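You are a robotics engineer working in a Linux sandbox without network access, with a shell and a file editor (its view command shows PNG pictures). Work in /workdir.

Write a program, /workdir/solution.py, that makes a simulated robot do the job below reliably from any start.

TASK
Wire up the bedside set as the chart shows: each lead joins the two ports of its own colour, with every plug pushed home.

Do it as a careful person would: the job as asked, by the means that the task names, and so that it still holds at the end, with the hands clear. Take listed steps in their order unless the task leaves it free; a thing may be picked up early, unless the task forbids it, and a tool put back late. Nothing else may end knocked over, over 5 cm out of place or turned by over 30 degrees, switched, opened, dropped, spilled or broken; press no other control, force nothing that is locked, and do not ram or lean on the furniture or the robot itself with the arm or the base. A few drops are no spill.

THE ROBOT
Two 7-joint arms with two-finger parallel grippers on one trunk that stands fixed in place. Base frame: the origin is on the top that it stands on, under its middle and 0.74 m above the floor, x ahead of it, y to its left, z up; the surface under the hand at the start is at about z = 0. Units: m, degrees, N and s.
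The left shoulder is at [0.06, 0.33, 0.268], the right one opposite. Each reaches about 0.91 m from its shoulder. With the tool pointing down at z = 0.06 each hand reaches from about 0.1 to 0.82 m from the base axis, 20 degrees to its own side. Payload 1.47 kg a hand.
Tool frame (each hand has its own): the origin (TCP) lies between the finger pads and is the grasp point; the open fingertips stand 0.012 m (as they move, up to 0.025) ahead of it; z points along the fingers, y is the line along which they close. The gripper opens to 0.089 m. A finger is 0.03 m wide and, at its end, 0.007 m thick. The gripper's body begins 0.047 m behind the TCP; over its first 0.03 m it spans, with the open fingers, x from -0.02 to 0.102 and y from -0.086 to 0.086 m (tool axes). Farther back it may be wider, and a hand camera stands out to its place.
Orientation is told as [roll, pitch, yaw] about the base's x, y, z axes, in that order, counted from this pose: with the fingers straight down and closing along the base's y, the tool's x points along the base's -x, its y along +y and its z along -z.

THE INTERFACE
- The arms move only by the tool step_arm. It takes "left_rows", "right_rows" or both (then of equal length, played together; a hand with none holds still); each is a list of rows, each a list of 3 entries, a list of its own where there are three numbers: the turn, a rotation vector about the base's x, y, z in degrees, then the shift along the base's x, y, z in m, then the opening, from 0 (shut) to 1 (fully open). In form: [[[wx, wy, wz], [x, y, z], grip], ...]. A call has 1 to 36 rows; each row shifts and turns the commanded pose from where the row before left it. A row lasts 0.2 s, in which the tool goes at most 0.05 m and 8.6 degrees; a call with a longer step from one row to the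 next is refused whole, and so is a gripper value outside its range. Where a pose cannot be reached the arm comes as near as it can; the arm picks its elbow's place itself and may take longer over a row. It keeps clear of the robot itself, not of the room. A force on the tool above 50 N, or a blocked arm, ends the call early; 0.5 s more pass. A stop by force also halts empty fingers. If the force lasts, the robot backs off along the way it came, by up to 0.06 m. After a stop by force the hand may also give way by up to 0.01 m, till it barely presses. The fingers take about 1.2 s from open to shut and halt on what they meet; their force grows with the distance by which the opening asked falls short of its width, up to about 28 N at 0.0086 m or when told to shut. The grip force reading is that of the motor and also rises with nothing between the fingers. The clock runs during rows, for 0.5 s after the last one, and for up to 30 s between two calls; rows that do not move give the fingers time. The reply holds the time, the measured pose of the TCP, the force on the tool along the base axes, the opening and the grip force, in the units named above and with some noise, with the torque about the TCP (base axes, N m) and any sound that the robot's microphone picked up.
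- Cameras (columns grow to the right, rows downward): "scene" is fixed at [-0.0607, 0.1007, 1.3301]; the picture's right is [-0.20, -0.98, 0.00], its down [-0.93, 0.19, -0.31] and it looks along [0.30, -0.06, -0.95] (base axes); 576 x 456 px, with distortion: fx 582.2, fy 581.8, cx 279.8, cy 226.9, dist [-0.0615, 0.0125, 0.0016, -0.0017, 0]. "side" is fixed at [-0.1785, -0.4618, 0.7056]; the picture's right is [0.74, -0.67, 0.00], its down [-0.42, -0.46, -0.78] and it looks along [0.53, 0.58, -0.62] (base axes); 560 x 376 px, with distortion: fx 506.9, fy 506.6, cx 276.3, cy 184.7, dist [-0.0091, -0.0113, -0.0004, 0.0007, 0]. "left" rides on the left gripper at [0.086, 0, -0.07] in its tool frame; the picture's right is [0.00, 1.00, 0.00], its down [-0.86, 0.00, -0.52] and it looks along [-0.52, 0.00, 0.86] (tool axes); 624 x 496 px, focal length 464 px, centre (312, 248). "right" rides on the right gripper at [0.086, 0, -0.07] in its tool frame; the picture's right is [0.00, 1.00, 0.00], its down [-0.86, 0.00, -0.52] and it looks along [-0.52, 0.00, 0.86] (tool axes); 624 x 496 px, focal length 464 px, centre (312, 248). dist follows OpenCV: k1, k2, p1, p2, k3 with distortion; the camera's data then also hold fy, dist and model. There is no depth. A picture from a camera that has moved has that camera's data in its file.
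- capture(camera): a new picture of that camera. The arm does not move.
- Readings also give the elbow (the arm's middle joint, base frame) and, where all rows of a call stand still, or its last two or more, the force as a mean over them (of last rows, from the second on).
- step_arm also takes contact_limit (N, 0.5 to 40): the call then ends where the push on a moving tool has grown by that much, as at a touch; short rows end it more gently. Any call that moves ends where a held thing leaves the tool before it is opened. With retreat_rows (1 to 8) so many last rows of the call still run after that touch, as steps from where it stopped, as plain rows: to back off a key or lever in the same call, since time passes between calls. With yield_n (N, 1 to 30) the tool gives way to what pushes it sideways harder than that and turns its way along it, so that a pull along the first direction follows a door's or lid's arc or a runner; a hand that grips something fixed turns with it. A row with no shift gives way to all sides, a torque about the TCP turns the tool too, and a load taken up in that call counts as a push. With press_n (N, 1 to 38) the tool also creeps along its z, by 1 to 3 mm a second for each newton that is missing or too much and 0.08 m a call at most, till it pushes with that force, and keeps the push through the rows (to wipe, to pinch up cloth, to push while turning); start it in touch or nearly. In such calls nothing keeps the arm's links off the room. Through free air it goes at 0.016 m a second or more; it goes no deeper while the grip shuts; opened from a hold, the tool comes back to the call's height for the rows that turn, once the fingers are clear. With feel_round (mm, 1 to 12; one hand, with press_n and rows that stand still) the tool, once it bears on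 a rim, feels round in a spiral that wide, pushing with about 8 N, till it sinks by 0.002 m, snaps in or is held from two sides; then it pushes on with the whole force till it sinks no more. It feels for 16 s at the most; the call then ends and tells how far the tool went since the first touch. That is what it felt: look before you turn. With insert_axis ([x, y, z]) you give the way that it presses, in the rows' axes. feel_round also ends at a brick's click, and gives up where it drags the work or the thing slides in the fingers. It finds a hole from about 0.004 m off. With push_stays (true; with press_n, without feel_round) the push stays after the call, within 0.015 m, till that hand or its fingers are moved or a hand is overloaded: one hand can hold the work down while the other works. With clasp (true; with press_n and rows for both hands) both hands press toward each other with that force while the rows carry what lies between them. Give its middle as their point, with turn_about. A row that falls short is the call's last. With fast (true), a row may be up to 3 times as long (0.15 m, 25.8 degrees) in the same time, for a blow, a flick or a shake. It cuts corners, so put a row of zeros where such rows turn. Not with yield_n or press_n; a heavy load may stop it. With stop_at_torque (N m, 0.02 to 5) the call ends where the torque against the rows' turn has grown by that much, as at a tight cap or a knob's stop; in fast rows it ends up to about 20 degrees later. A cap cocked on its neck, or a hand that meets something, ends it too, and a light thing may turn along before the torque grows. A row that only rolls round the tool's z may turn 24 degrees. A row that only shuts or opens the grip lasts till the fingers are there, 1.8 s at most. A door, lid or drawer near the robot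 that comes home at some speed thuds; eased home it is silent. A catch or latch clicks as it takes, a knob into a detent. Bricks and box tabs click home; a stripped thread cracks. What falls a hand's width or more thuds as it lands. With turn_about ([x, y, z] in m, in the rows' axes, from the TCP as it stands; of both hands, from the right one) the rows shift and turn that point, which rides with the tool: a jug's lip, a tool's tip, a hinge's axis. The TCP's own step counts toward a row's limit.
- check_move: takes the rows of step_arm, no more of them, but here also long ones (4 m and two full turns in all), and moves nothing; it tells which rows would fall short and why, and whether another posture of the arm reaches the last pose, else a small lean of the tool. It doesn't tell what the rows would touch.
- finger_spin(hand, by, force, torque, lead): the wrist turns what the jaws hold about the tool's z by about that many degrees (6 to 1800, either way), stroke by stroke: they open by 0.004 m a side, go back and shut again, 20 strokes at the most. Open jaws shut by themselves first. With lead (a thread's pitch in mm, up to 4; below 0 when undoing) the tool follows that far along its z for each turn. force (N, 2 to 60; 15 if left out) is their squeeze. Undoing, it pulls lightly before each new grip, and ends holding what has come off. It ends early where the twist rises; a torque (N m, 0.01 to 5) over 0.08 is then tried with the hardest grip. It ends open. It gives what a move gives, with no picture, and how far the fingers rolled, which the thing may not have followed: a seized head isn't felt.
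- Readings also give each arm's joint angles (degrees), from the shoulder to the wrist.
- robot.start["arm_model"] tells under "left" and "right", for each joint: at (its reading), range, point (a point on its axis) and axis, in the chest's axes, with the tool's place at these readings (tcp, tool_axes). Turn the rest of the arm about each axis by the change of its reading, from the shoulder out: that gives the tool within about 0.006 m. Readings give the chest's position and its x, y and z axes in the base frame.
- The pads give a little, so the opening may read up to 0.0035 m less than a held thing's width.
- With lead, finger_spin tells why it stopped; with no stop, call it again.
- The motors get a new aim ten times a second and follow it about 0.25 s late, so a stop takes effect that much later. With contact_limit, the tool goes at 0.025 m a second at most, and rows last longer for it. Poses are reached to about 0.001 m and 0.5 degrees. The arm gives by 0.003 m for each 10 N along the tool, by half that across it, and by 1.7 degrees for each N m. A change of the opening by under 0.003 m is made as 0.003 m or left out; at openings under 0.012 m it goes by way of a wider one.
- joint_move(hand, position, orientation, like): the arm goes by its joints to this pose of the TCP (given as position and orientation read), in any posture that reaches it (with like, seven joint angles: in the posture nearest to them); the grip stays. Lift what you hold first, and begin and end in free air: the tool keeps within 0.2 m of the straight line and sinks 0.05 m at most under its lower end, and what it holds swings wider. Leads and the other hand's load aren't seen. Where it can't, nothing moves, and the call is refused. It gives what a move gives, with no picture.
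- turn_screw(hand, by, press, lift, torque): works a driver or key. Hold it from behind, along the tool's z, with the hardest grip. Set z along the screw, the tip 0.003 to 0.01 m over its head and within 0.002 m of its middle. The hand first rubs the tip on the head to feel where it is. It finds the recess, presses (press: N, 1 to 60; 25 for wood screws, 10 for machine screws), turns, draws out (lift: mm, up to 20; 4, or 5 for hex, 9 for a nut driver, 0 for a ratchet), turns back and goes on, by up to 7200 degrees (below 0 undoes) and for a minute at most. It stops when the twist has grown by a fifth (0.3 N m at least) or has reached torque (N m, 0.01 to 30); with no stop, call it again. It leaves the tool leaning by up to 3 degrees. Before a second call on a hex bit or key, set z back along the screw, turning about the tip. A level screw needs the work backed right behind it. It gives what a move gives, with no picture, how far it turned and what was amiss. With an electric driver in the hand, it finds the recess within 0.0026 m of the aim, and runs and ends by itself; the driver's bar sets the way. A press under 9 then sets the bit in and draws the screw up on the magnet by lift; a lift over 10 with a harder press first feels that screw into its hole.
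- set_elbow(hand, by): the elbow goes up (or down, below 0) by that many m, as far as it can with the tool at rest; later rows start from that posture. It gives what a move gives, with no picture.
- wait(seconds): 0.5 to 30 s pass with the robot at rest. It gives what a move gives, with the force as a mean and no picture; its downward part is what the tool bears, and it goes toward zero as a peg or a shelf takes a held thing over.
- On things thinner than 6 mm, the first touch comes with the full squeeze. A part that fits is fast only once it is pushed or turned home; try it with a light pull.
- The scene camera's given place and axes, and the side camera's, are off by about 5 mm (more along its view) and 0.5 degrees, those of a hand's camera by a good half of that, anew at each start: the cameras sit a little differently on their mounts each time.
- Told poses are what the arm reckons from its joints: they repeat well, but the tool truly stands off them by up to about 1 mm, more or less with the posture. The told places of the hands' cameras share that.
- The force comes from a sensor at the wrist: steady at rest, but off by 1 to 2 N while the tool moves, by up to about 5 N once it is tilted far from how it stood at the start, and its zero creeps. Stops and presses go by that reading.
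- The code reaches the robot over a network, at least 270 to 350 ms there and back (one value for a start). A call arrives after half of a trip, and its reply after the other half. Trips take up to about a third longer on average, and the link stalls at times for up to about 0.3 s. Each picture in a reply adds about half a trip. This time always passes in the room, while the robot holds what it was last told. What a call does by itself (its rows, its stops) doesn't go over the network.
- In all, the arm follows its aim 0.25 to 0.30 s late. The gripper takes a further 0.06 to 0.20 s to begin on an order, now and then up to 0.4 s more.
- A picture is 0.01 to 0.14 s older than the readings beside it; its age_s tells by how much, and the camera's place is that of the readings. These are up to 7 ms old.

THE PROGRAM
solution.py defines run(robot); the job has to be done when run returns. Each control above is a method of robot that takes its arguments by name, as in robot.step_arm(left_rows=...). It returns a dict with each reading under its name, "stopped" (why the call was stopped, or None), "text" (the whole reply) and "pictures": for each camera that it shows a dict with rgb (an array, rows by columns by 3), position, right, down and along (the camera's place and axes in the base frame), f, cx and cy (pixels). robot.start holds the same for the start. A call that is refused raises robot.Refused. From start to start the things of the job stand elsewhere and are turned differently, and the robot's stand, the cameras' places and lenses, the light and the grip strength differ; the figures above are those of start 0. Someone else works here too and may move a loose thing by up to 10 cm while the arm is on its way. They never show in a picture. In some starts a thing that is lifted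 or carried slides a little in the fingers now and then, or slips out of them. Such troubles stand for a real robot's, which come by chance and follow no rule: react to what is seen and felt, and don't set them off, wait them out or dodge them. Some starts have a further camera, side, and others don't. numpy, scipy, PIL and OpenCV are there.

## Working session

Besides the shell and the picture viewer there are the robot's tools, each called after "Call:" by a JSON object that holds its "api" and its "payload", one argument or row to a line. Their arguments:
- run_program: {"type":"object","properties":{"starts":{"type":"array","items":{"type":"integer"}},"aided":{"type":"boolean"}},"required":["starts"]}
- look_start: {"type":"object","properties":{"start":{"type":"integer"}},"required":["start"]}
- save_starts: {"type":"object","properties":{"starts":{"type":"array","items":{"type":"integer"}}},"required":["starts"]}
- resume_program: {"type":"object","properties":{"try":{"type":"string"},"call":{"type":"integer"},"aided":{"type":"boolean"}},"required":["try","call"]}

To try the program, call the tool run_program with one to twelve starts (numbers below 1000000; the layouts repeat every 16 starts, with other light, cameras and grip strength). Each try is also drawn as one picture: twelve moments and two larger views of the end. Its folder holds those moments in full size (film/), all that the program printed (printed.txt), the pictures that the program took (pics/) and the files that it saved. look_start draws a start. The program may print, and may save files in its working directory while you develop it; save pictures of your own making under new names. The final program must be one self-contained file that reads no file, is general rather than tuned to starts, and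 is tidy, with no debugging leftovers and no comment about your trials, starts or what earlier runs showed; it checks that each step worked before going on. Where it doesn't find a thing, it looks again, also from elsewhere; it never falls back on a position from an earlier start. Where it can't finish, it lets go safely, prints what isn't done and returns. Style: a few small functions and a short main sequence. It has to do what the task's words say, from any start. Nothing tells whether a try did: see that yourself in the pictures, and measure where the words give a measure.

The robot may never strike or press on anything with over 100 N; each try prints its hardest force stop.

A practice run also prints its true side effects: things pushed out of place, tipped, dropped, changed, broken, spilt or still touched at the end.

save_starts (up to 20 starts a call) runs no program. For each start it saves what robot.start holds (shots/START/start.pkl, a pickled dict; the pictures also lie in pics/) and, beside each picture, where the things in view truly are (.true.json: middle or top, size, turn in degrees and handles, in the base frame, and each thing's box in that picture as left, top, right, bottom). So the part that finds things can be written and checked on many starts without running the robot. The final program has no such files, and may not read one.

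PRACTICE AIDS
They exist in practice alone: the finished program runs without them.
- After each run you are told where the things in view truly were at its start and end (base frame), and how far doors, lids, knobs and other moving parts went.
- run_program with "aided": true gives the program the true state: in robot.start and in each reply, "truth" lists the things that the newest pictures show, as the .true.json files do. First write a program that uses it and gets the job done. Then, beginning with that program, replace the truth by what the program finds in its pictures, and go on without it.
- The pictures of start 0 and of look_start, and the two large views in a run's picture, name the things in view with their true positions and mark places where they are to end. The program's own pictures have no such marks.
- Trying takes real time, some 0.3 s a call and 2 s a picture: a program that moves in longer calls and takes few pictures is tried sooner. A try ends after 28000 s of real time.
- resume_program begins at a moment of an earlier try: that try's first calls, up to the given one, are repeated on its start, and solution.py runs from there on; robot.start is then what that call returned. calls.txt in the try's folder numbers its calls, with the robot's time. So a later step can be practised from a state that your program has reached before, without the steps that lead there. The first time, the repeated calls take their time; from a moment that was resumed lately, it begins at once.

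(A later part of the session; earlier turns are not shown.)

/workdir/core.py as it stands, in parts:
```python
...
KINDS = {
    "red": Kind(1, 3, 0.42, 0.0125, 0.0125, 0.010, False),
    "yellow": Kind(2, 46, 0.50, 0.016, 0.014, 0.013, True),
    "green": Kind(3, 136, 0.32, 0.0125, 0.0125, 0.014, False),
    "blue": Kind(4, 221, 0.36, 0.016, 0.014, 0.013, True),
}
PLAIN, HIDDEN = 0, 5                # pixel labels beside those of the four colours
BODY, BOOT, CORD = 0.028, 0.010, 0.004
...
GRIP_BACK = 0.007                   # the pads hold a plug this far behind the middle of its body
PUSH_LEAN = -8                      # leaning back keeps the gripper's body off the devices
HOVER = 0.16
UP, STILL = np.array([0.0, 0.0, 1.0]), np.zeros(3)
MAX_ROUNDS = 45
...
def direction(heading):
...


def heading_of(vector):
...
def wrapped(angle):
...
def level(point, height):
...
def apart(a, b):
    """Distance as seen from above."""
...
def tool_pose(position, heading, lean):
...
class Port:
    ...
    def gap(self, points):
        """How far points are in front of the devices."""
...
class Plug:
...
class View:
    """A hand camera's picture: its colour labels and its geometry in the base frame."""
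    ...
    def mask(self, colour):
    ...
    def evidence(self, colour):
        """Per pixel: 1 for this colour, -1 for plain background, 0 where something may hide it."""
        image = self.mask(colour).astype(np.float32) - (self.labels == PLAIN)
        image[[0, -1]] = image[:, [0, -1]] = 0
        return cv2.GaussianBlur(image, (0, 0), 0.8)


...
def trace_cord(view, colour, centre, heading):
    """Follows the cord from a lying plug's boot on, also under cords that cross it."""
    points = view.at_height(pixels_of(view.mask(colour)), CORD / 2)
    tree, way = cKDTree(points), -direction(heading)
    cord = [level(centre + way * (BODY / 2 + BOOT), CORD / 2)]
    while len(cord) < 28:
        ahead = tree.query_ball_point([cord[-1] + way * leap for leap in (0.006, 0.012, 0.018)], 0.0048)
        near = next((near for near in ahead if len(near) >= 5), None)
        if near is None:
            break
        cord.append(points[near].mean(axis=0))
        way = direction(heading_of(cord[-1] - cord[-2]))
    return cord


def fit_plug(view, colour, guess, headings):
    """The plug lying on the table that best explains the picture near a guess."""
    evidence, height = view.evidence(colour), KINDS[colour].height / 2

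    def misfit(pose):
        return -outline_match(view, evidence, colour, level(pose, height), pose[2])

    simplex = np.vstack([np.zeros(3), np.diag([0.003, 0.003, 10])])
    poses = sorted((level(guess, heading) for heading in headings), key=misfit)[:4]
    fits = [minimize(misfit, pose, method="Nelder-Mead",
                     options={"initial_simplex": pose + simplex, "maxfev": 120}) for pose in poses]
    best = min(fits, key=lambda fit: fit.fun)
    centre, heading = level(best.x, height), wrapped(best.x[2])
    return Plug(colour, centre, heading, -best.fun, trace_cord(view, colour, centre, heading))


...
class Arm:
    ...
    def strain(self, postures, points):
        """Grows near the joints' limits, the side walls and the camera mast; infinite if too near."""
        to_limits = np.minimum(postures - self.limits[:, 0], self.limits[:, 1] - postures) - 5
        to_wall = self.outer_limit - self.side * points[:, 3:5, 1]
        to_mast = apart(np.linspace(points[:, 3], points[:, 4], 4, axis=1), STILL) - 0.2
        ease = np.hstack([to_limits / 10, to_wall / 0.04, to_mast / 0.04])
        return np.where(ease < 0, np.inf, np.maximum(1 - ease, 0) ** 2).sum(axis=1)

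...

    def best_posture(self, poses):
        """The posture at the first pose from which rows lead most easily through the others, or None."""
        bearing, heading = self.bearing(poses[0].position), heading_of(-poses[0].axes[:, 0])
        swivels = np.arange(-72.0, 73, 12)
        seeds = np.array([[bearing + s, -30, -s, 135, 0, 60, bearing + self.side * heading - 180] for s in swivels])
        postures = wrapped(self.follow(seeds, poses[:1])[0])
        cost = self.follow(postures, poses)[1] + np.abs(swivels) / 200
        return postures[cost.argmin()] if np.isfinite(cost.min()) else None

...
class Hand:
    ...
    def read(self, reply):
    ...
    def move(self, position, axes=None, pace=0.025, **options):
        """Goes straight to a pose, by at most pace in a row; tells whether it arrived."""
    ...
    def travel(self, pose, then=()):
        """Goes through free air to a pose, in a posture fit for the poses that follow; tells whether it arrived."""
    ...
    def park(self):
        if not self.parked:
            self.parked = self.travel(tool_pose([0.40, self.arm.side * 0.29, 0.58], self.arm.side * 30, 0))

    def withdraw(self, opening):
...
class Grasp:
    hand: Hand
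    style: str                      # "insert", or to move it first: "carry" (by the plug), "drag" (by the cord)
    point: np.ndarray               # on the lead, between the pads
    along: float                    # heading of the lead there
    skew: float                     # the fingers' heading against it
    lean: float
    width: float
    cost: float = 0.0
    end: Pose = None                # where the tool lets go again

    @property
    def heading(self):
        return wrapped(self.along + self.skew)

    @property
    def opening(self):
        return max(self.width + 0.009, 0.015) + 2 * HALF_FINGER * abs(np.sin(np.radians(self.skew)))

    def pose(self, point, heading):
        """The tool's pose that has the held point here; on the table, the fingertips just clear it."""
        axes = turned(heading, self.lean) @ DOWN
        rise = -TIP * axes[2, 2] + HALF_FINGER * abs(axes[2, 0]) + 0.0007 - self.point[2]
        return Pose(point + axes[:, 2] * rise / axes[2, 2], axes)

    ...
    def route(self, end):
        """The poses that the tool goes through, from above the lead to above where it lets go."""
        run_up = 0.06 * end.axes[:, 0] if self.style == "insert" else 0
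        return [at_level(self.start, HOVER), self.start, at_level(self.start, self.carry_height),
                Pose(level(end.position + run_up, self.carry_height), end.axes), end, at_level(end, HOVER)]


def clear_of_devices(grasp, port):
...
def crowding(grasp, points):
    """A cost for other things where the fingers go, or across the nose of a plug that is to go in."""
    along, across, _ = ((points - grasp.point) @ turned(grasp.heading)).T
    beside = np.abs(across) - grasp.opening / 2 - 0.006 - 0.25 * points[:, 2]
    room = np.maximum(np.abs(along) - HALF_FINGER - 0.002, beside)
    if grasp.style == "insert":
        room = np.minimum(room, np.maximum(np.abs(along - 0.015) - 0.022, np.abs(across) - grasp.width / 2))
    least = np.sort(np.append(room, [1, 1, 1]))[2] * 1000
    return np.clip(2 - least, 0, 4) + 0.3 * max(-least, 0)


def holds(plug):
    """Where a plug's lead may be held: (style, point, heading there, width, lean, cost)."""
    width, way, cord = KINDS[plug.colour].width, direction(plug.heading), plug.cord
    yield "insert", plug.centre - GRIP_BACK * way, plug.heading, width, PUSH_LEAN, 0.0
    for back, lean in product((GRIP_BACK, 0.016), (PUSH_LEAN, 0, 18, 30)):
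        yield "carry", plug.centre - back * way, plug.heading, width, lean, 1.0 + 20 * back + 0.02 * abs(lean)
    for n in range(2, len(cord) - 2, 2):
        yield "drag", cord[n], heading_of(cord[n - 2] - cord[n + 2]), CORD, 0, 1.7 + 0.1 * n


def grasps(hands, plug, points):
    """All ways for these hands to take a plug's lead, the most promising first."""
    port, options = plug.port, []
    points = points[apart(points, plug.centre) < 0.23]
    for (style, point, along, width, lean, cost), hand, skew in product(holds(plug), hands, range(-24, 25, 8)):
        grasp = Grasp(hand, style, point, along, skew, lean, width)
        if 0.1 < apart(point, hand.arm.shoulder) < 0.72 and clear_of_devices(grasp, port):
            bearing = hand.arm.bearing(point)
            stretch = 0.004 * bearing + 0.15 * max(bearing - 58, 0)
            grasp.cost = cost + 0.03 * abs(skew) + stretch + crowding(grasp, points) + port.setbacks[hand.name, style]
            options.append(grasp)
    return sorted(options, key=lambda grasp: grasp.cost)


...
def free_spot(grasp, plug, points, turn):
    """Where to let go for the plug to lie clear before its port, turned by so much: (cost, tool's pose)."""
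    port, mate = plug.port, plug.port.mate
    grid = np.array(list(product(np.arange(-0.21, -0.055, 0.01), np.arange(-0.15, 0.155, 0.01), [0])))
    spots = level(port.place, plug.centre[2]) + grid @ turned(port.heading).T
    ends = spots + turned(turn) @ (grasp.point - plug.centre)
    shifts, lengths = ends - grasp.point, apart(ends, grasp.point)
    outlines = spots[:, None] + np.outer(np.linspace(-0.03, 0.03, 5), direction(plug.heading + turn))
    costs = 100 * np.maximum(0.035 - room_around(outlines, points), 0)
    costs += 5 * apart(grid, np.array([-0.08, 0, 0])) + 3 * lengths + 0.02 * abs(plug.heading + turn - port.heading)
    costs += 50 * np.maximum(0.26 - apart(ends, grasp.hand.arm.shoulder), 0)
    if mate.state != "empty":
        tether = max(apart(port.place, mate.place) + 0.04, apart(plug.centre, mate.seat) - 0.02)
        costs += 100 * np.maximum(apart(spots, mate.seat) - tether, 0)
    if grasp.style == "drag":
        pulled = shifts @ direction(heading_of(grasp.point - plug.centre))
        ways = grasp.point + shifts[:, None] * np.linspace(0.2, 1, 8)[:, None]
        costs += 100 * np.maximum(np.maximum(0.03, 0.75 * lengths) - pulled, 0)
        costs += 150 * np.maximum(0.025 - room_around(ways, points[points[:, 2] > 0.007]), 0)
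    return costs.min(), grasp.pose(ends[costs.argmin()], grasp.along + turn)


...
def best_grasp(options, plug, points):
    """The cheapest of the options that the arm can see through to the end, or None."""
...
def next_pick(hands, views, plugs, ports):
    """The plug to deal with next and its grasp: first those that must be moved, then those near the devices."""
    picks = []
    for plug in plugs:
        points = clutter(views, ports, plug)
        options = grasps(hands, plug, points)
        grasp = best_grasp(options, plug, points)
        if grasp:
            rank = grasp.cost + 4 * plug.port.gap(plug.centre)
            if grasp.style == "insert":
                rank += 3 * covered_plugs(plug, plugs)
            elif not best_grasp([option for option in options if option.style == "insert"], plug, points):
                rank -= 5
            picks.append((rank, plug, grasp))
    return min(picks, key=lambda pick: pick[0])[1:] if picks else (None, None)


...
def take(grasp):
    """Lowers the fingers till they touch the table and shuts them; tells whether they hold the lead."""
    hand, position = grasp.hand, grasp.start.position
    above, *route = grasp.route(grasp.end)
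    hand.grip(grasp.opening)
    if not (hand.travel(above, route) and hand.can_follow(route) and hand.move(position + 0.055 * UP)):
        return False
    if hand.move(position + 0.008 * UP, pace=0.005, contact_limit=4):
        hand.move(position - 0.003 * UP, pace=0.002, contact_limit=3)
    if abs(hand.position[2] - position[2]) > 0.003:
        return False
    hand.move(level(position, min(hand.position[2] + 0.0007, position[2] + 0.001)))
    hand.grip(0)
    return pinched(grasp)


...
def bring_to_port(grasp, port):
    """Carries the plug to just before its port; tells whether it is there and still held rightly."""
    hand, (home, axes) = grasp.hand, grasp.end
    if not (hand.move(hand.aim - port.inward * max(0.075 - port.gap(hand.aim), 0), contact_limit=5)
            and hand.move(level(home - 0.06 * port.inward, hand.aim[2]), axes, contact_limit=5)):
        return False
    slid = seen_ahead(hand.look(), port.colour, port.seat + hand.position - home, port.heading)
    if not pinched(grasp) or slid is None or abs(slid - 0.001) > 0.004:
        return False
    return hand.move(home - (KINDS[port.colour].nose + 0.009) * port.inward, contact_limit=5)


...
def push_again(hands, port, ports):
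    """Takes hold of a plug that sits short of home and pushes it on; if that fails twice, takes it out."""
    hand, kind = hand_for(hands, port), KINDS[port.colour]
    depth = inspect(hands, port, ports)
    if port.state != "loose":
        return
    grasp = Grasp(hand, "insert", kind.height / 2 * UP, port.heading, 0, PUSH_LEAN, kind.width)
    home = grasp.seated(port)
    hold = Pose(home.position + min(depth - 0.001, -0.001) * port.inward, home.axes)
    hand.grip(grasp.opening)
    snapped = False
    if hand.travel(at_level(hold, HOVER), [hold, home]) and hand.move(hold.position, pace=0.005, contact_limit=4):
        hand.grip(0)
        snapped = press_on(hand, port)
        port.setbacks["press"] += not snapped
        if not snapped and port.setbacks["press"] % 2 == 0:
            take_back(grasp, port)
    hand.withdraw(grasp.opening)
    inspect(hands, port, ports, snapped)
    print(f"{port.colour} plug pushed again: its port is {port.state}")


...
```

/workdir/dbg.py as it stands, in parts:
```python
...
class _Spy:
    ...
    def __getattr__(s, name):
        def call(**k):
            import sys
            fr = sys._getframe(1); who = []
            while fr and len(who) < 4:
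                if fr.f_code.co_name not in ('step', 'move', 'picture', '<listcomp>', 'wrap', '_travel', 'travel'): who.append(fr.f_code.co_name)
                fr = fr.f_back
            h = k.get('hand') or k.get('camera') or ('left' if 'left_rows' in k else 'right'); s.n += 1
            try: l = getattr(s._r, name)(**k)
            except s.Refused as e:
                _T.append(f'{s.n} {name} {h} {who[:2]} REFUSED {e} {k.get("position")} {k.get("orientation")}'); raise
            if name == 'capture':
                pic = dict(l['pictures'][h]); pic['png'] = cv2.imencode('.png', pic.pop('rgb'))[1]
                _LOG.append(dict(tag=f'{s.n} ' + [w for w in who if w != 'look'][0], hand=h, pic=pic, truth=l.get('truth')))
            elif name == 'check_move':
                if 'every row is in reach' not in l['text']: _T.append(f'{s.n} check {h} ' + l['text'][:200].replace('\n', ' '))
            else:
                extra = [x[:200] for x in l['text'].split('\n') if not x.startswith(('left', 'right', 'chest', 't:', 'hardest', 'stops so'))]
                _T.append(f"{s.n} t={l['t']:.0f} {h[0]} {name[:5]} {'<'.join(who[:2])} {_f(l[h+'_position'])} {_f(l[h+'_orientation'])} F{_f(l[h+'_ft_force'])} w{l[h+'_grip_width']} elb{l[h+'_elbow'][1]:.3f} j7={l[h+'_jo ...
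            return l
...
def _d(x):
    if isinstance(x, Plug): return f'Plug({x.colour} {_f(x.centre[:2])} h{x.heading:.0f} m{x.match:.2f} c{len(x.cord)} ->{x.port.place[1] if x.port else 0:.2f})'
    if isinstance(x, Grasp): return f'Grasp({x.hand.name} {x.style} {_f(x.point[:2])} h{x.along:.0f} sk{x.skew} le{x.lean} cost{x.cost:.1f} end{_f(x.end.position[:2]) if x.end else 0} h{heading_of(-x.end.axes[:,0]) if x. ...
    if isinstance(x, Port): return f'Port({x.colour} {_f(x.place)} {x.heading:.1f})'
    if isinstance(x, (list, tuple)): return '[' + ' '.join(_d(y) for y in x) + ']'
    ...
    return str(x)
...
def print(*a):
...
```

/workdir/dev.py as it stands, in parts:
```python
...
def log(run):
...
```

```bash
cd /workdir && cp core.py core_v2.py && python3 - <<'E'
s=open('core.py').read()
def rep(a,b):
    global s
    assert s.count(a)==1,(s.count(a),a)
    s=s.replace(a,b)
rep('''HOVER = 0.16
''','''HOVER = 0.16                        # the TCP's height for moves over the devices
RUN_UP = 0.04                       # a carried plug is lined up this far before its seat
''')
rep('''        image = self.mask(colour).astype(np.float32) - (self.labels == PLAIN)
''','''        others = sum(self.mask(other) for other in KINDS if other != colour)
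        plain = (self.labels == PLAIN) & (cv2.dilate(others, np.ones((5, 5))) == 0)
        image = self.mask(colour).astype(np.float32) - plain
''')
rep('''        ahead = tree.query_ball_point([cord[-1] + way * leap for leap in (0.006, 0.012, 0.018)], 0.0048)
''','''        ahead = tree.query_ball_point(cord[-1] + np.outer(leaps, way), np.maximum(0.35 * leaps, 0.0048))
''')
rep('''    cord = [level(centre + way * (BODY / 2 + BOOT), CORD / 2)]
''','''    cord = [level(centre + way * (BODY / 2 + BOOT), CORD / 2)]
    leaps = np.array([0.006, 0.012, 0.018, 0.026])
''')
rep('''    simplex = np.vstack([np.zeros(3), np.diag([0.003, 0.003, 10])])
    poses = sorted((level(guess, heading) for heading in headings), key=misfit)[:4]
    fits = [minimize(misfit, pose, method="Nelder-Mead",
                     options={"initial_simplex": pose + simplex, "maxfev": 120}) for pose in poses]
    best = min(fits, key=lambda fit: fit.fun)
    centre, heading = level(best.x, height), wrapped(best.x[2])
    return Plug(colour, centre, heading, -best.fun, trace_cord(view, colour, centre, heading))
''','''    def fitted(pose):
        simplex = pose + np.vstack([np.zeros(3), np.diag([0.003, 0.003, 10])])
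        fit = minimize(misfit, pose, method="Nelder-Mead", options={"initial_simplex": simplex, "maxfev": 120})
        centre, heading = level(fit.x, height), wrapped(fit.x[2])
        return Plug(colour, centre, heading, -fit.fun, trace_cord(view, colour, centre, heading))

    poses = sorted((level(guess, heading) for heading in headings), key=misfit)[:4]
    return max(map(fitted, poses), key=lambda plug: plug.match + 0.02 * min(len(plug.cord), 6))
''')
rep('''postures) - 5
''','''postures) - [5, 5, 5, 2, 5, 5, 5]
''')
rep('''        if not self.parked:
            self.parked = self.travel(tool_pose([0.40, self.arm.side * 0.29, 0.58], self.arm.side * 30, 0))
''','''        """Gets out of the other arm's way, low enough for the wrist to stay under the wall shelf."""
        side = self.arm.side
        if not self.parked:
            self.parked = self.travel(tool_pose([0.33, side * (self.arm.outer_limit - 0.07), 0.44], side * 60, 0))
''')
rep('''    width: float
    cost: float = 0.0
''','''    width: float
    clearance: float                # of the fingertips over the table
    cost: float = 0.0
''')
rep('''HALF_FINGER * abs(axes[2, 0]) + 0.0007 - self.point[2]''','''HALF_FINGER * abs(axes[2, 0]) + self.clearance - self.point[2]''')
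rep('''        run_up = 0.06 * end.axes''','''        run_up = RUN_UP * end.axes''')
rep('''    return np.clip(2 - least, 0, 4) + 0.3 * max(-least, 0)
''','''    return (np.clip(2 - least, 0, 4) + 0.3 * max(-least, 0)) * (0.4 if grasp.clearance > CORD else 1)
''')
rep('''    """Where a plug's lead may be held: (style, point, heading there, width, lean, cost)."""
    width, way, cord = KINDS[plug.colour].width, direction(plug.heading), plug.cord
    yield "insert", plug.centre - GRIP_BACK * way, plug.heading, width, PUSH_LEAN, 0.0
    for back, lean in product((GRIP_BACK, 0.016), (PUSH_LEAN, 0, 18, 30)):
        yield "carry", plug.centre - back * way, plug.heading, width, lean, 1.0 + 20 * back + 0.02 * abs(lean)
    for n in range(2, len(cord) - 2, 2):
        yield "drag", cord[n], heading_of(cord[n - 2] - cord[n + 2]), CORD, 0, 1.7 + 0.1 * n
''','''    """How a plug's lead may be held, by either hand; a high hold clears cords that lie beside the plug."""
    width, way, cord = KINDS[plug.colour].width, direction(plug.heading), plug.cord
    yield Grasp("insert", plug.centre - GRIP_BACK * way, plug.heading, width, PUSH_LEAN)
    for back in (-0.008, GRIP_BACK, 0.016):
        point, cost = plug.centre - back * way, 1 + 20 * abs(back)
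        yield Grasp("carry", point, plug.heading, width, 0, cost + 0.5, clearance=CORD + 0.0007)
        for lean in (PUSH_LEAN, 0, 18, 30):
            yield Grasp("carry", point, plug.heading, width, lean, cost + 0.02 * abs(lean))
    for n in range(2, len(cord) - 2, 2):
        yield Grasp("drag", cord[n], heading_of(cord[n - 2] - cord[n + 2]), CORD, 0, 1.7 + 0.1 * n)
''')
rep('''    hand: Hand
    style: str                      # "insert", or to move it first: "carry" (by the plug), "drag" (by the cord)
    point: np.ndarray               # on the lead, between the pads
    along: float                    # heading of the lead there
    skew: float                     # the fingers' heading against it
    lean: float
    width: float
    clearance: float                # of the fingertips over the table
    cost: float = 0.0
''','''    style: str                      # "insert", or to move it first: "carry" (by the plug), "drag" (by the cord)
    point: np.ndarray               # on the lead, between the pads
    along: float                    # heading of the lead there
    width: float
    lean: float
    cost: float = 0.0
    clearance: float = 0.0007       # of the fingertips over the table
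    hand: Hand = None
    skew: float = 0.0               # the fingers' heading against the lead's
''')
rep('''    for (style, point, along, width, lean, cost), hand, skew in product(holds(plug), hands, range(-24, 25, 8)):
        grasp = Grasp(hand, style, point, along, skew, lean, width)
        if 0.1 < apart(point, hand.arm.shoulder) < 0.72 and clear_of_devices(grasp, port):
            bearing = hand.arm.bearing(point)
            stretch = 0.004 * bearing + 0.15 * max(bearing - 58, 0)
            grasp.cost = cost + 0.03 * abs(skew) + stretch + crowding(grasp, points) + port.setbacks[hand.name, style]
            options.append(grasp)
''','''    for hold, hand, skew in product(holds(plug), hands, range(-24, 25, 8)):
        grasp = replace(hold, hand=hand, skew=skew)
        if 0.1 < apart(grasp.point, hand.arm.shoulder) < 0.72 and clear_of_devices(grasp, port):
            grasp.cost += max(hand.arm.stretch(grasp.point), hand.arm.stretch(port.seat)) + 0.03 * abs(skew)
            grasp.cost += crowding(grasp, points) + port.setbacks[hand.name, grasp.style]
            options.append(grasp)
''')
rep('''    def best_posture(self, poses):''','''    def stretch(self, position):
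        """A cost for reaching across to the other arm's side."""
        bearing = self.bearing(position)
        return 0.004 * bearing + 0.15 * max(bearing - 58, 0) + 40 * max(apart(position, self.shoulder) - 0.6, 0)

    def best_posture(self, poses):''')
rep('''np.arange(-0.21, -0.055, 0.01)''','''np.arange(-0.215, -0.04, 0.01)''')
rep('''np.maximum(0.26 - apart(ends, grasp.hand.arm.shoulder), 0)''','''np.maximum(0.272 - apart(spots, grasp.hand.arm.shoulder), 0)''')
rep('''            elif not best_grasp([option for option in options if option.style == "insert"], plug, points):
''','''            elif not (plug.port.setbacks or best_grasp([o for o in options if o.style == "insert"], plug, points)):
''')
rep('''    if abs(hand.position[2] - position[2]) > 0.003:
        return False
    hand.move(level(position, min(hand.position[2] + 0.0007, position[2] + 0.001)))
''','''    rest = hand.position[2] - position[2]
    if rest > 0.003:
        return False
    hand.move(position + np.clip(rest + 0.0007, 0, 0.001) * UP)
''')
rep('''max(0.075 - port.gap(hand.aim), 0), contact_limit=5)
            and hand.move(level(home - 0.06 * port.inward, hand.aim[2]), axes, contact_limit=5)):''',
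'''max(port.gap(run_up) - port.gap(hand.aim), 0), contact_limit=5)
            and hand.move(run_up, axes, contact_limit=5)):''')
rep('''    hand, (home, axes) = grasp.hand, grasp.end
''','''    hand, (home, axes) = grasp.hand, grasp.end
    run_up = level(home - RUN_UP * port.inward, hand.aim[2])
''')
rep('''    grasp = Grasp(hand, "insert", kind.height / 2 * UP, port.heading, 0, PUSH_LEAN, kind.width)''',
'''    grasp = Grasp("insert", kind.height / 2 * UP, port.heading, kind.width, PUSH_LEAN, hand=hand)''')
open('core.py','w').write(s)
s=open('dbg.py').read()
rep("le{x.lean} ","le{x.lean}{'H' if x.clearance>0.002 else ''} ")
rep(" j7={l[h+'_joint angles'][6]:.0f} "," j4={l[h+'_joint angles'][3]:.0f} j7={l[h+'_joint angles'][6]:.0f} ")
open('dbg.py','w').write(s)
E
cat > t1.py <<'E'
from dev import *
from core import *
for run,g in (('021_start59',[0.312,-0.154,0.006]),('021_start63',[0.31,-0.08,0.006])):
  L=[e for e in log(run) if 'look_over' in e['tag']]
  for e in L[-10:-2]:
    if e['hand']=='right':
        v=View(e['pic'])
        p=fit_plug(v,'green',np.array(g),range(0,360,30)); print(p.centre,p.heading,p.match,len(p.cord))
E
python3 t1.py; python3 t_plan.py 021_start55 021_start58 021_start50
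```

```text
[ 0.30772779 -0.14991374  0.00625   ] -30.925023243861006 0.41630518007768763 28
[ 0.30712135 -0.14974028  0.00625   ] -30.45391064822053 0.465300317518477 28
[ 0.30648272 -0.14937024  0.00625   ] -32.430463963930606 0.394159977074462 28
[ 0.30617888 -0.14929835  0.00625   ] -31.446243182886747 0.3770605776279275 28
[ 0.31181048 -0.07672424  0.00625   ] 31.476766438064118 0.6516246344887496 3
[ 0.31053966 -0.07764286  0.00625   ] 32.19807668610963 0.6821631859461549 28
[ 0.31181841 -0.0769351   0.00625   ] 32.233005334956886 0.6378196362887467 3
[ 0.31028873 -0.07734568  0.00625   ] 32.62282000011294 0.7169726532054193 4
021_start55 8 8
   red [0.322,-0.331] 25 294 ('right', 'insert', 0, -8, np.float64(0.0), '[0.357,-0.327]', 0, '[-29.,-53.,25.,168.,29.,59.,129.]') 0 0.1s
   red [0.309,-0.096] 8 326 ('right', 'carry', 0, 0, np.float64(1.7), '[0.329,-0.147]', 0, '[42.,-18.,0.,147.,0.,51.,-146.]') 1 0.1s
   yellow [0.29,0.03] -7 272 ('left', 'carry', 0, 0, np.float64(4.4), '[0.291,0.062]', 0, '[53.,-13.,-0.,143.,-0.,50.,-134.]') 0 0.1s
   yellow [0.315,0.143] -23 294 ('left', 'insert', 0, -8, np.float64(0.1), '[0.35,0.109]', 0, '[44.,-34.,-7.,161.,-8.,45.,-159.]') 0 0.1s
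   green [0.304,-0.256] 37 344 ('right', 'insert', 0, -8, np.float64(0.1), '[0.357,-0.272]', 0, '[-13.,-57.,27.,169.,31.,61.,133.]') 0 0.1s
   green [0.239,-0.156] 23 392 ('right', 'insert', -24, -8, np.float64(0.9), '[0.356,-0.156]', 0, '[20.,-58.,32.,169.,25.,61.,-151.]') 0 0.2s
   blue [0.299,-0.057] 19 340 ('right', 'insert', 0, -8, np.float64(0.2), '[0.348,-0.057]', 0, '[48.,-22.,4.,153.,-4.,43.,-144.]') 0 0.2s
   blue [0.198,0.246] 6 322 ('left', 'carry', 0, 18, np.float64(2.1), '[0.312,0.223]', 0, '[29.,-50.,-9.,166.,2.,79.,-150.]') 0 0.4s
  -> blue [0.198,0.246] carry
021_start58 8 8
   red [0.351,-0.195] 30 344 ('right', 'insert', -24, -8, np.float64(0.8), '[0.405,-0.177]', 0, '[24.,-33.,2.,161.,-2.,45.,-159.]') 0 0.1s
   red [0.284,0.032] 17 392 ('left', 'insert', 0, -8, np.float64(0.2), '[0.398,0.042]', 0, '[63.,-16.,-5.,146.,-12.,48.,-97.]') 1 0.2s
   yellow [0.346,0.188] -20 230 ('left', 'insert', 0, -8, np.float64(0.1), '[0.398,0.141]', 0, '[42.,-35.,-16.,161.,-14.,46.,-162.]') 0 0.1s
   yellow [0.4,0.294] -36 157 ('left', 'insert', 24, -8, np.float64(0.8), '[0.4,0.26]', 0, '[-31.,-33.,36.,156.,28.,47.,151.]') 0 0.1s
   green [0.338,-0.125] 45 380 ('left', 'insert', 0, -8, np.float64(0.4), '[0.403,-0.122]', 0, '[34.,21.,32.,105.,-21.,62.,-60.]') 0 0.2s
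   green [0.269,-0.027] 26 392 ('right', 'insert', 0, -8, np.float64(0.2), '[0.4,-0.008]', 0, '[45.,-22.,13.,152.,1.,42.,-149.]') 0 0.2s
   blue [0.291,0.097] -11 392 ('left', 'insert', 0, -8, np.float64(0.2), '[0.399,0.091]', 0, '[45.,-30.,4.,158.,-4.,45.,-139.]') 0 0.1s
   blue [0.343,0.415] -24 177 ('left', 'insert', 0, -8, np.float64(-0.0), '[0.399,0.394]', 0, '[-25.,-38.,4.,163.,10.,50.,127.]') 0 0.1s
  -> blue [0.343,0.415] insert
021_start50 8 8
   red [0.461,-0.161] 0 112 ('right', 'drag', 0, 0, np.float64(3.5), '[0.237,-0.069]', 5, '[39.,-17.,-11.,146.,-4.,51.,-153.]') 1 0.2s
   red [0.45,-0.397] 12 57 ('right', 'drag', 0, 0, np.float64(3.6), '[0.289,-0.311]', -48, '[-29.,-28.,18.,154.,11.,53.,-163.]') 0 0.1s
   yellow [0.356,0.173] -26 340 ('left', 'insert', 0, -8, np.float64(0.1), '[0.404,0.161]', 0, '[65.,-36.,-38.,157.,-30.,49.,-155.]') 0 0.1s
   yellow [0.316,0.055] -11 392 ('left', 'insert', 0, -8, np.float64(0.2), '[0.405,0.041]', 0, '[46.,-19.,4.,150.,-5.,43.,-137.]') 0 0.2s
   green [0.392,-0.23] 34 190 ('right', 'insert', -24, -8, np.float64(0.8), '[0.402,-0.223]', 0, '[53.,-32.,-36.,155.,-28.,47.,-152.]') 0 0.1s
   green [0.341,-0.122] 17 372 ('right', 'insert', 0, -8, np.float64(0.1), '[0.403,-0.108]', 0, '[36.,-26.,2.,156.,-3.,43.,-156.]') 0 0.2s
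   blue [0.37,-0.024] -2 308 ('right', 'insert', 0, -8, np.float64(0.2), '[0.404,-0.008]', 0, '[44.,-6.,4.,137.,-8.,44.,-125.]') 0 0.2s
   blue [0.372,0.294] -14 300 ('left', 'insert', 0, -8, np.float64(0.0), '[0.405,0.296]', 0, '[-28.,-41.,35.,161.,31.,51.,148.]') 0 0.1s
  -> red [0.461,-0.161] drag
```

```bash
cd /workdir && cat core.py dbg.py > solution.py && cat > summ.py <<'E'
import sys,re,glob
for d in sys.argv[1:]:
    T=open(d+'/trace.txt').read().split('\n')
    P=[l for l in T if l.startswith('>>')]
    bad=[l for l in T if re.search('REFUSED|NOTRAVEL|leant|blocked|passed its limit|^\d+ check|left the tool|thud',l)]
    el=[float(m.group(1)) for l in T for m in [re.search(r' r .* elb(-?[\d.]+)',l)] if m]
    j4=[float(m.group(1)) for l in T for m in [re.search(r' j4=(-?[\d.]+)',l)] if m]
    none=sum('next_pick [None' in l for l in T)
    ins=[l.split()[-1] for l in T if l.startswith('## inspect')][-8:]
    print(d,len(P)-1,'picks',none,'none; elbow',min(el),'j4',max(j4),P[-1][3:40],'depths',[round(float(x)*1000,1) if x!='None' else x for x in ins])
    for l in bad[:6]: print('    ',l[:260])
E
```

```text
(no output)
```

Call:
{"api": "run_program", "payload": {
  "starts": [71,75,79,64,67,68]
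}}

```text
start 71: the program ran to its end; ended at 646 s after 331 calls; force stops 0; side effects: none; picture: runs/023_start71/film.png
truly, at the start (base frame, m): blue lead middle [0.146, 0.062, 0.002]; blue plug middle [0.201, 0.248, 0.007], turned -86.0 degrees; blue plug middle [0.302, -0.056, 0.007], turned -72.0 degrees; yellow lead middle [0.233, 0.102, 0.003]; yellow plug middle [0.319, 0.144, 0.007], turned -112.0 degrees; yellow plug middle [0.289, 0.024, 0.007], turned -96.0 degrees; green lead middle [0.209, -0.247, 0.005]; green plug middle [0.24, -0.16, 0.007], turned -67.0 degrees; green plug middle [0.305, -0.259, 0.006], turned -53.0 degrees; red lead middle [0.211, -0.23, 0.004]; red plug middle [0.307, -0.1, 0.006], turned -81.0 degrees; red plug middle [0.321, -0.335, 0.006], turned -65.0 degrees; wiring chart middle [0.641, 0.014, 0.15], turned -82.0 degrees; cordless handset middle [0.453, 0.312, 0.078], turned -90.0 degrees
truly, at the end (base frame, m): blue lead middle [0.248, 0.085, 0.014]; blue plug middle [0.365, 0.245, 0.036], turned -90.0 degrees; blue plug middle [0.366, -0.06, 0.036], turned -90.0 degrees; yellow lead middle [0.29, 0.051, 0.026]; yellow plug middle [0.365, 0.11, 0.036], turned -90.0 degrees; yellow plug middle [0.366, -0.01, 0.036], turned -90.0 degrees; green lead middle [0.29, -0.221, 0.027]; green plug middle [0.366, -0.16, 0.036], turned -90.0 degrees; green plug middle [0.366, -0.275, 0.036], turned -90.0 degrees; red lead middle [0.266, -0.19, 0.018]; red plug middle [0.363, -0.11, 0.035], turned -91.0 degrees; red plug middle [0.364, -0.33, 0.036], turned -90.0 degrees; cordless handset middle [0.453, 0.312, 0.078], turned -90.0 degrees
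blue plug, left hand, carry: its port is empty
red plug, right hand, insert: its port is empty
red plug, right hand, carry: its port is empty
All eight plugs are home.

start 75: the program ran to its end; ended at 809 s after 459 calls; force stops 0; side effects: none; picture: runs/023_start75/film.png
truly, at the start (base frame, m): blue lead middle [0.187, 0.239, 0.003]; blue plug middle [0.296, 0.401, 0.007], turned -103.0 degrees; blue plug middle [0.299, 0.07, 0.008], turned -96.0 degrees; yellow lead middle [0.264, 0.253, 0.003]; yellow plug middle [0.346, 0.303, 0.007], turned -107.0 degrees; yellow plug middle [0.327, 0.181, 0.007], turned -91.0 degrees; green lead middle [0.251, -0.06, 0.004]; green plug middle [0.337, -0.022, 0.006], turned -113.0 degrees; green plug middle [0.306, -0.136, 0.006], turned -97.0 degrees; red lead middle [0.286, -0.021, 0.002]; red plug middle [0.373, 0.111, 0.006], turned -82.0 degrees; red plug middle [0.406, -0.122, 0.006], turned -68.0 degrees; cordless handset middle [0.503, 0.462, 0.078], turned -90.0 degrees; wiring chart middle [0.624, 0.204, 0.15], turned -97.0 degrees
truly, at the end (base frame, m): blue lead middle [0.298, 0.236, 0.014]; blue plug middle [0.416, 0.395, 0.036], turned -90.0 degrees; blue plug middle [0.416, 0.09, 0.036], turned -90.0 degrees; yellow lead middle [0.34, 0.201, 0.026]; yellow plug middle [0.416, 0.26, 0.036], turned -90.0 degrees; yellow plug middle [0.416, 0.14, 0.036], turned -90.0 degrees; green lead middle [0.314, -0.053, 0.018]; green plug middle [0.416, -0.01, 0.036], turned -90.0 degrees; green plug middle [0.358, -0.113, 0.006], turned -85.0 degrees; red lead middle [0.319, -0.049, 0.021]; red plug middle [0.414, 0.04, 0.035], turned -92.0 degrees; red plug middle [0.413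, -0.179, 0.036], turned -93.0 degrees; cordless handset middle [0.503, 0.462, 0.078], turned -90.0 degrees
blue plug, left hand, carry: its port is empty
blue plug, left hand, drag: its port is empty
blue plug, right hand, drag: its port is empty
green plug, right hand, carry: its port is empty
green plug, left hand, carry: its port is empty
Not done: green port at y = -0.13 is empty

start 79: the program ran to its end; ended at 592 s after 304 calls; force stops 0; side effects: none; picture: runs/023_start79/film.png
truly, at the start (base frame, m): blue lead middle [0.188, 0.158, 0.002]; blue plug middle [0.341, 0.278, 0.007], turned -121.0 degrees; blue plug middle [0.247, -0.028, 0.007], turned -107.0 degrees; yellow lead middle [0.286, 0.135, 0.003]; yellow plug middle [0.369, 0.183, 0.007], turned -108.0 degrees; yellow plug middle [0.347, 0.061, 0.007], turned -92.0 degrees; green lead middle [0.296, -0.197, 0.004]; green plug middle [0.352, -0.139, 0.006], turned -93.0 degrees; green plug middle [0.38, -0.21, 0.006], turned -52.0 degrees; red lead middle [0.305, -0.267, 0.002]; red plug middle [0.404, -0.142, 0.006], turned -82.0 degrees; red plug middle [0.417, -0.378, 0.006], turned -74.0 degrees; wiring chart middle [0.671, 0.023, 0.15], turned -91.0 degrees; cordless handset middle [0.503, 0.362, 0.078], turned -90.0 degrees
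truly, at the end (base frame, m): blue lead middle [0.298, 0.136, 0.014]; blue plug middle [0.415, 0.295, 0.036], turned -90.0 degrees; blue plug middle [0.415, -0.01, 0.037], turned -90.0 degrees; yellow lead middle [0.34, 0.101, 0.028]; yellow plug middle [0.415, 0.16, 0.036], turned -90.0 degrees; yellow plug middle [0.415, 0.04, 0.037], turned -90.0 degrees; green lead middle [0.341, -0.167, 0.024]; green plug middle [0.416, -0.11, 0.036], turned -90.0 degrees; green plug middle [0.416, -0.225, 0.036], turned -90.0 degrees; red lead middle [0.32, -0.166, 0.021]; red plug middle [0.414, -0.06, 0.036], turned -90.0 degrees; red plug middle [0.414, -0.28, 0.036], turned -90.0 degrees; cordless handset middle [0.503, 0.362, 0.078], turned -90.0 degrees
red plug, right hand, carry: its port is empty
green plug, right hand, carry: its port is empty
All eight plugs are home.

start 64: the program ran to its end; ended at 513 s after 262 calls; force stops 0; side effects: none; picture: runs/023_start64/film.png
truly, at the start (base frame, m): blue lead middle [0.189, 0.124, 0.002]; blue plug middle [0.268, 0.302, 0.007], turned -93.0 degrees; blue plug middle [0.33, -0.012, 0.007], turned -79.0 degrees; yellow lead middle [0.264, 0.165, 0.003]; yellow plug middle [0.351, 0.206, 0.007], turned -113.0 degrees; yellow plug middle [0.318, 0.086, 0.007], turned -97.0 degrees; green lead middle [0.309, -0.179, 0.003]; green plug middle [0.397, -0.143, 0.006], turned -115.0 degrees; green plug middle [0.363, -0.257, 0.006], turned -99.0 degrees; red lead middle [0.286, -0.194, 0.002]; red plug middle [0.381, -0.069, 0.006], turned -86.0 degrees; red plug middle [0.399, -0.304, 0.006], turned -72.0 degrees; wiring chart middle [0.699, 0.023, 0.15], turned -99.0 degrees; cordless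 handset middle [0.503, 0.362, 0.078], turned -90.0 degrees
truly, at the end (base frame, m): blue lead middle [0.299, 0.133, 0.014]; blue plug middle [0.415, 0.295, 0.036], turned -90.0 degrees; blue plug middle [0.415, -0.01, 0.036], turned -90.0 degrees; yellow lead middle [0.34, 0.101, 0.027]; yellow plug middle [0.415, 0.16, 0.036], turned -90.0 degrees; yellow plug middle [0.415, 0.04, 0.036], turned -90.0 degrees; green lead middle [0.339, -0.167, 0.032]; green plug middle [0.416, -0.11, 0.036], turned -90.0 degrees; green plug middle [0.416, -0.225, 0.036], turned -90.0 degrees; red lead middle [0.306, -0.164, 0.015]; red plug middle [0.414, -0.06, 0.036], turned -90.0 degrees; red plug middle [0.414, -0.28, 0.036], turned -90.0 degrees; cordless handset middle [0.503, 0.362, 0.078], turned -90.0 degrees
All eight plugs are home.

start 67: the program ran to its end; ended at 498 s after 262 calls; force stops 0; side effects: none; picture: runs/023_start67/film.png
truly, at the start (base frame, m): blue lead middle [0.215, 0.2, 0.002]; blue plug middle [0.378, 0.307, 0.007], turned -126.0 degrees; blue plug middle [0.259, 0.009, 0.007], turned -112.0 degrees; yellow lead middle [0.253, 0.16, 0.003]; yellow plug middle [0.347, 0.177, 0.007], turned -128.0 degrees; yellow plug middle [0.286, 0.07, 0.007], turned -112.0 degrees; green lead middle [0.285, -0.168, 0.003]; green plug middle [0.371, -0.128, 0.006], turned -112.0 degrees; green plug middle [0.342, -0.243, 0.006], turned -96.0 degrees; red lead middle [0.232, -0.155, 0.002]; red plug middle [0.352, -0.053, 0.006], turned -98.0 degrees; red plug middle [0.319, -0.286, 0.006], turned -84.0 degrees; wiring chart middle [0.657, 0.056, 0.15], turned -94.0 degrees; cordless handset middle [0.503, 0.362,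 0.078], turned -90.0 degrees
truly, at the end (base frame, m): blue lead middle [0.298, 0.136, 0.014]; blue plug middle [0.415, 0.295, 0.036], turned -90.0 degrees; blue plug middle [0.416, -0.01, 0.036], turned -90.0 degrees; yellow lead middle [0.34, 0.101, 0.026]; yellow plug middle [0.415, 0.16, 0.036], turned -90.0 degrees; yellow plug middle [0.416, 0.04, 0.036], turned -90.0 degrees; green lead middle [0.34, -0.169, 0.028]; green plug middle [0.416, -0.11, 0.036], turned -90.0 degrees; green plug middle [0.416, -0.225, 0.036], turned -89.0 degrees; red lead middle [0.306, -0.165, 0.015]; red plug middle [0.414, -0.06, 0.037], turned -89.0 degrees; red plug middle [0.414, -0.28, 0.035], turned -90.0 degrees; cordless handset middle [0.503, 0.362, 0.078], turned -90.0 degrees
All eight plugs are home.

start 68: the program ran to its end; ended at 1007 s after 553 calls; force stops 0; side effects: none; picture: runs/023_start68/film.png
truly, at the start (base frame, m): blue lead middle [0.278, 0.169, 0.002]; blue plug middle [0.398, 0.322, 0.007], turned -107.0 degrees; blue plug middle [0.381, 0.003, 0.007], turned -93.0 degrees; yellow lead middle [0.306, 0.106, 0.003]; yellow plug middle [0.386, 0.158, 0.007], turned -105.0 degrees; yellow plug middle [0.371, 0.035, 0.007], turned -89.0 degrees; green lead middle [0.254, -0.182, 0.003]; green plug middle [0.332, -0.13, 0.006], turned -103.0 degrees; green plug middle [0.322, -0.248, 0.006], turned -88.0 degrees; red lead middle [0.272, -0.176, 0.004]; red plug middle [0.402, -0.097, 0.006], turned -108.0 degrees; red plug middle [0.342, -0.324, 0.006], turned -100.0 degrees; wiring chart middle [0.649, 0.142, 0.15], turned -93.0 degrees; cordless handset middle [0.503, 0.362, 0.078], turned -90.0 degrees
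truly, at the end (base frame, m): blue lead middle [0.298, 0.136, 0.014]; blue plug middle [0.415, 0.295, 0.036], turned -90.0 degrees; blue plug middle [0.415, -0.01, 0.036], turned -90.0 degrees; yellow lead middle [0.341, 0.099, 0.025]; yellow plug middle [0.415, 0.16, 0.036], turned -90.0 degrees; yellow plug middle [0.416, 0.04, 0.036], turned -90.0 degrees; green lead middle [0.34, -0.169, 0.027]; green plug middle [0.416, -0.11, 0.036], turned -90.0 degrees; green plug middle [0.416, -0.225, 0.036], turned -90.0 degrees; red lead middle [0.306, -0.163, 0.014]; red plug middle [0.414, -0.06, 0.036], turned -90.0 degrees; red plug middle [0.414, -0.28, 0.036], turned -90.0 degrees; cordless handset middle [0.503, 0.362, 0.078], turned -90.0 degrees
blue plug, left hand, no hold: its port is empty
yellow plug, left hand, no hold: its port is empty
blue plug, right hand, no hold: its port is empty
yellow plug, right hand, no hold: its port is empty
blue plug, left hand, no hold: its port is empty
blue plug, right hand, no hold: its port is empty
yellow plug, left hand, no hold: its port is empty
yellow plug, right hand, no hold: its port is empty
blue plug, right hand, carry: its port is empty
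yellow plug, left hand, carry: its port is empty
blue plug, left hand, carry: its port is empty
yellow plug, right hand, carry: its port is empty
blue plug, right hand, drag: its port is empty
yellow plug, left hand, drag: its port is empty
blue plug, left hand, drag: its port is empty
All eight plugs are home.
```

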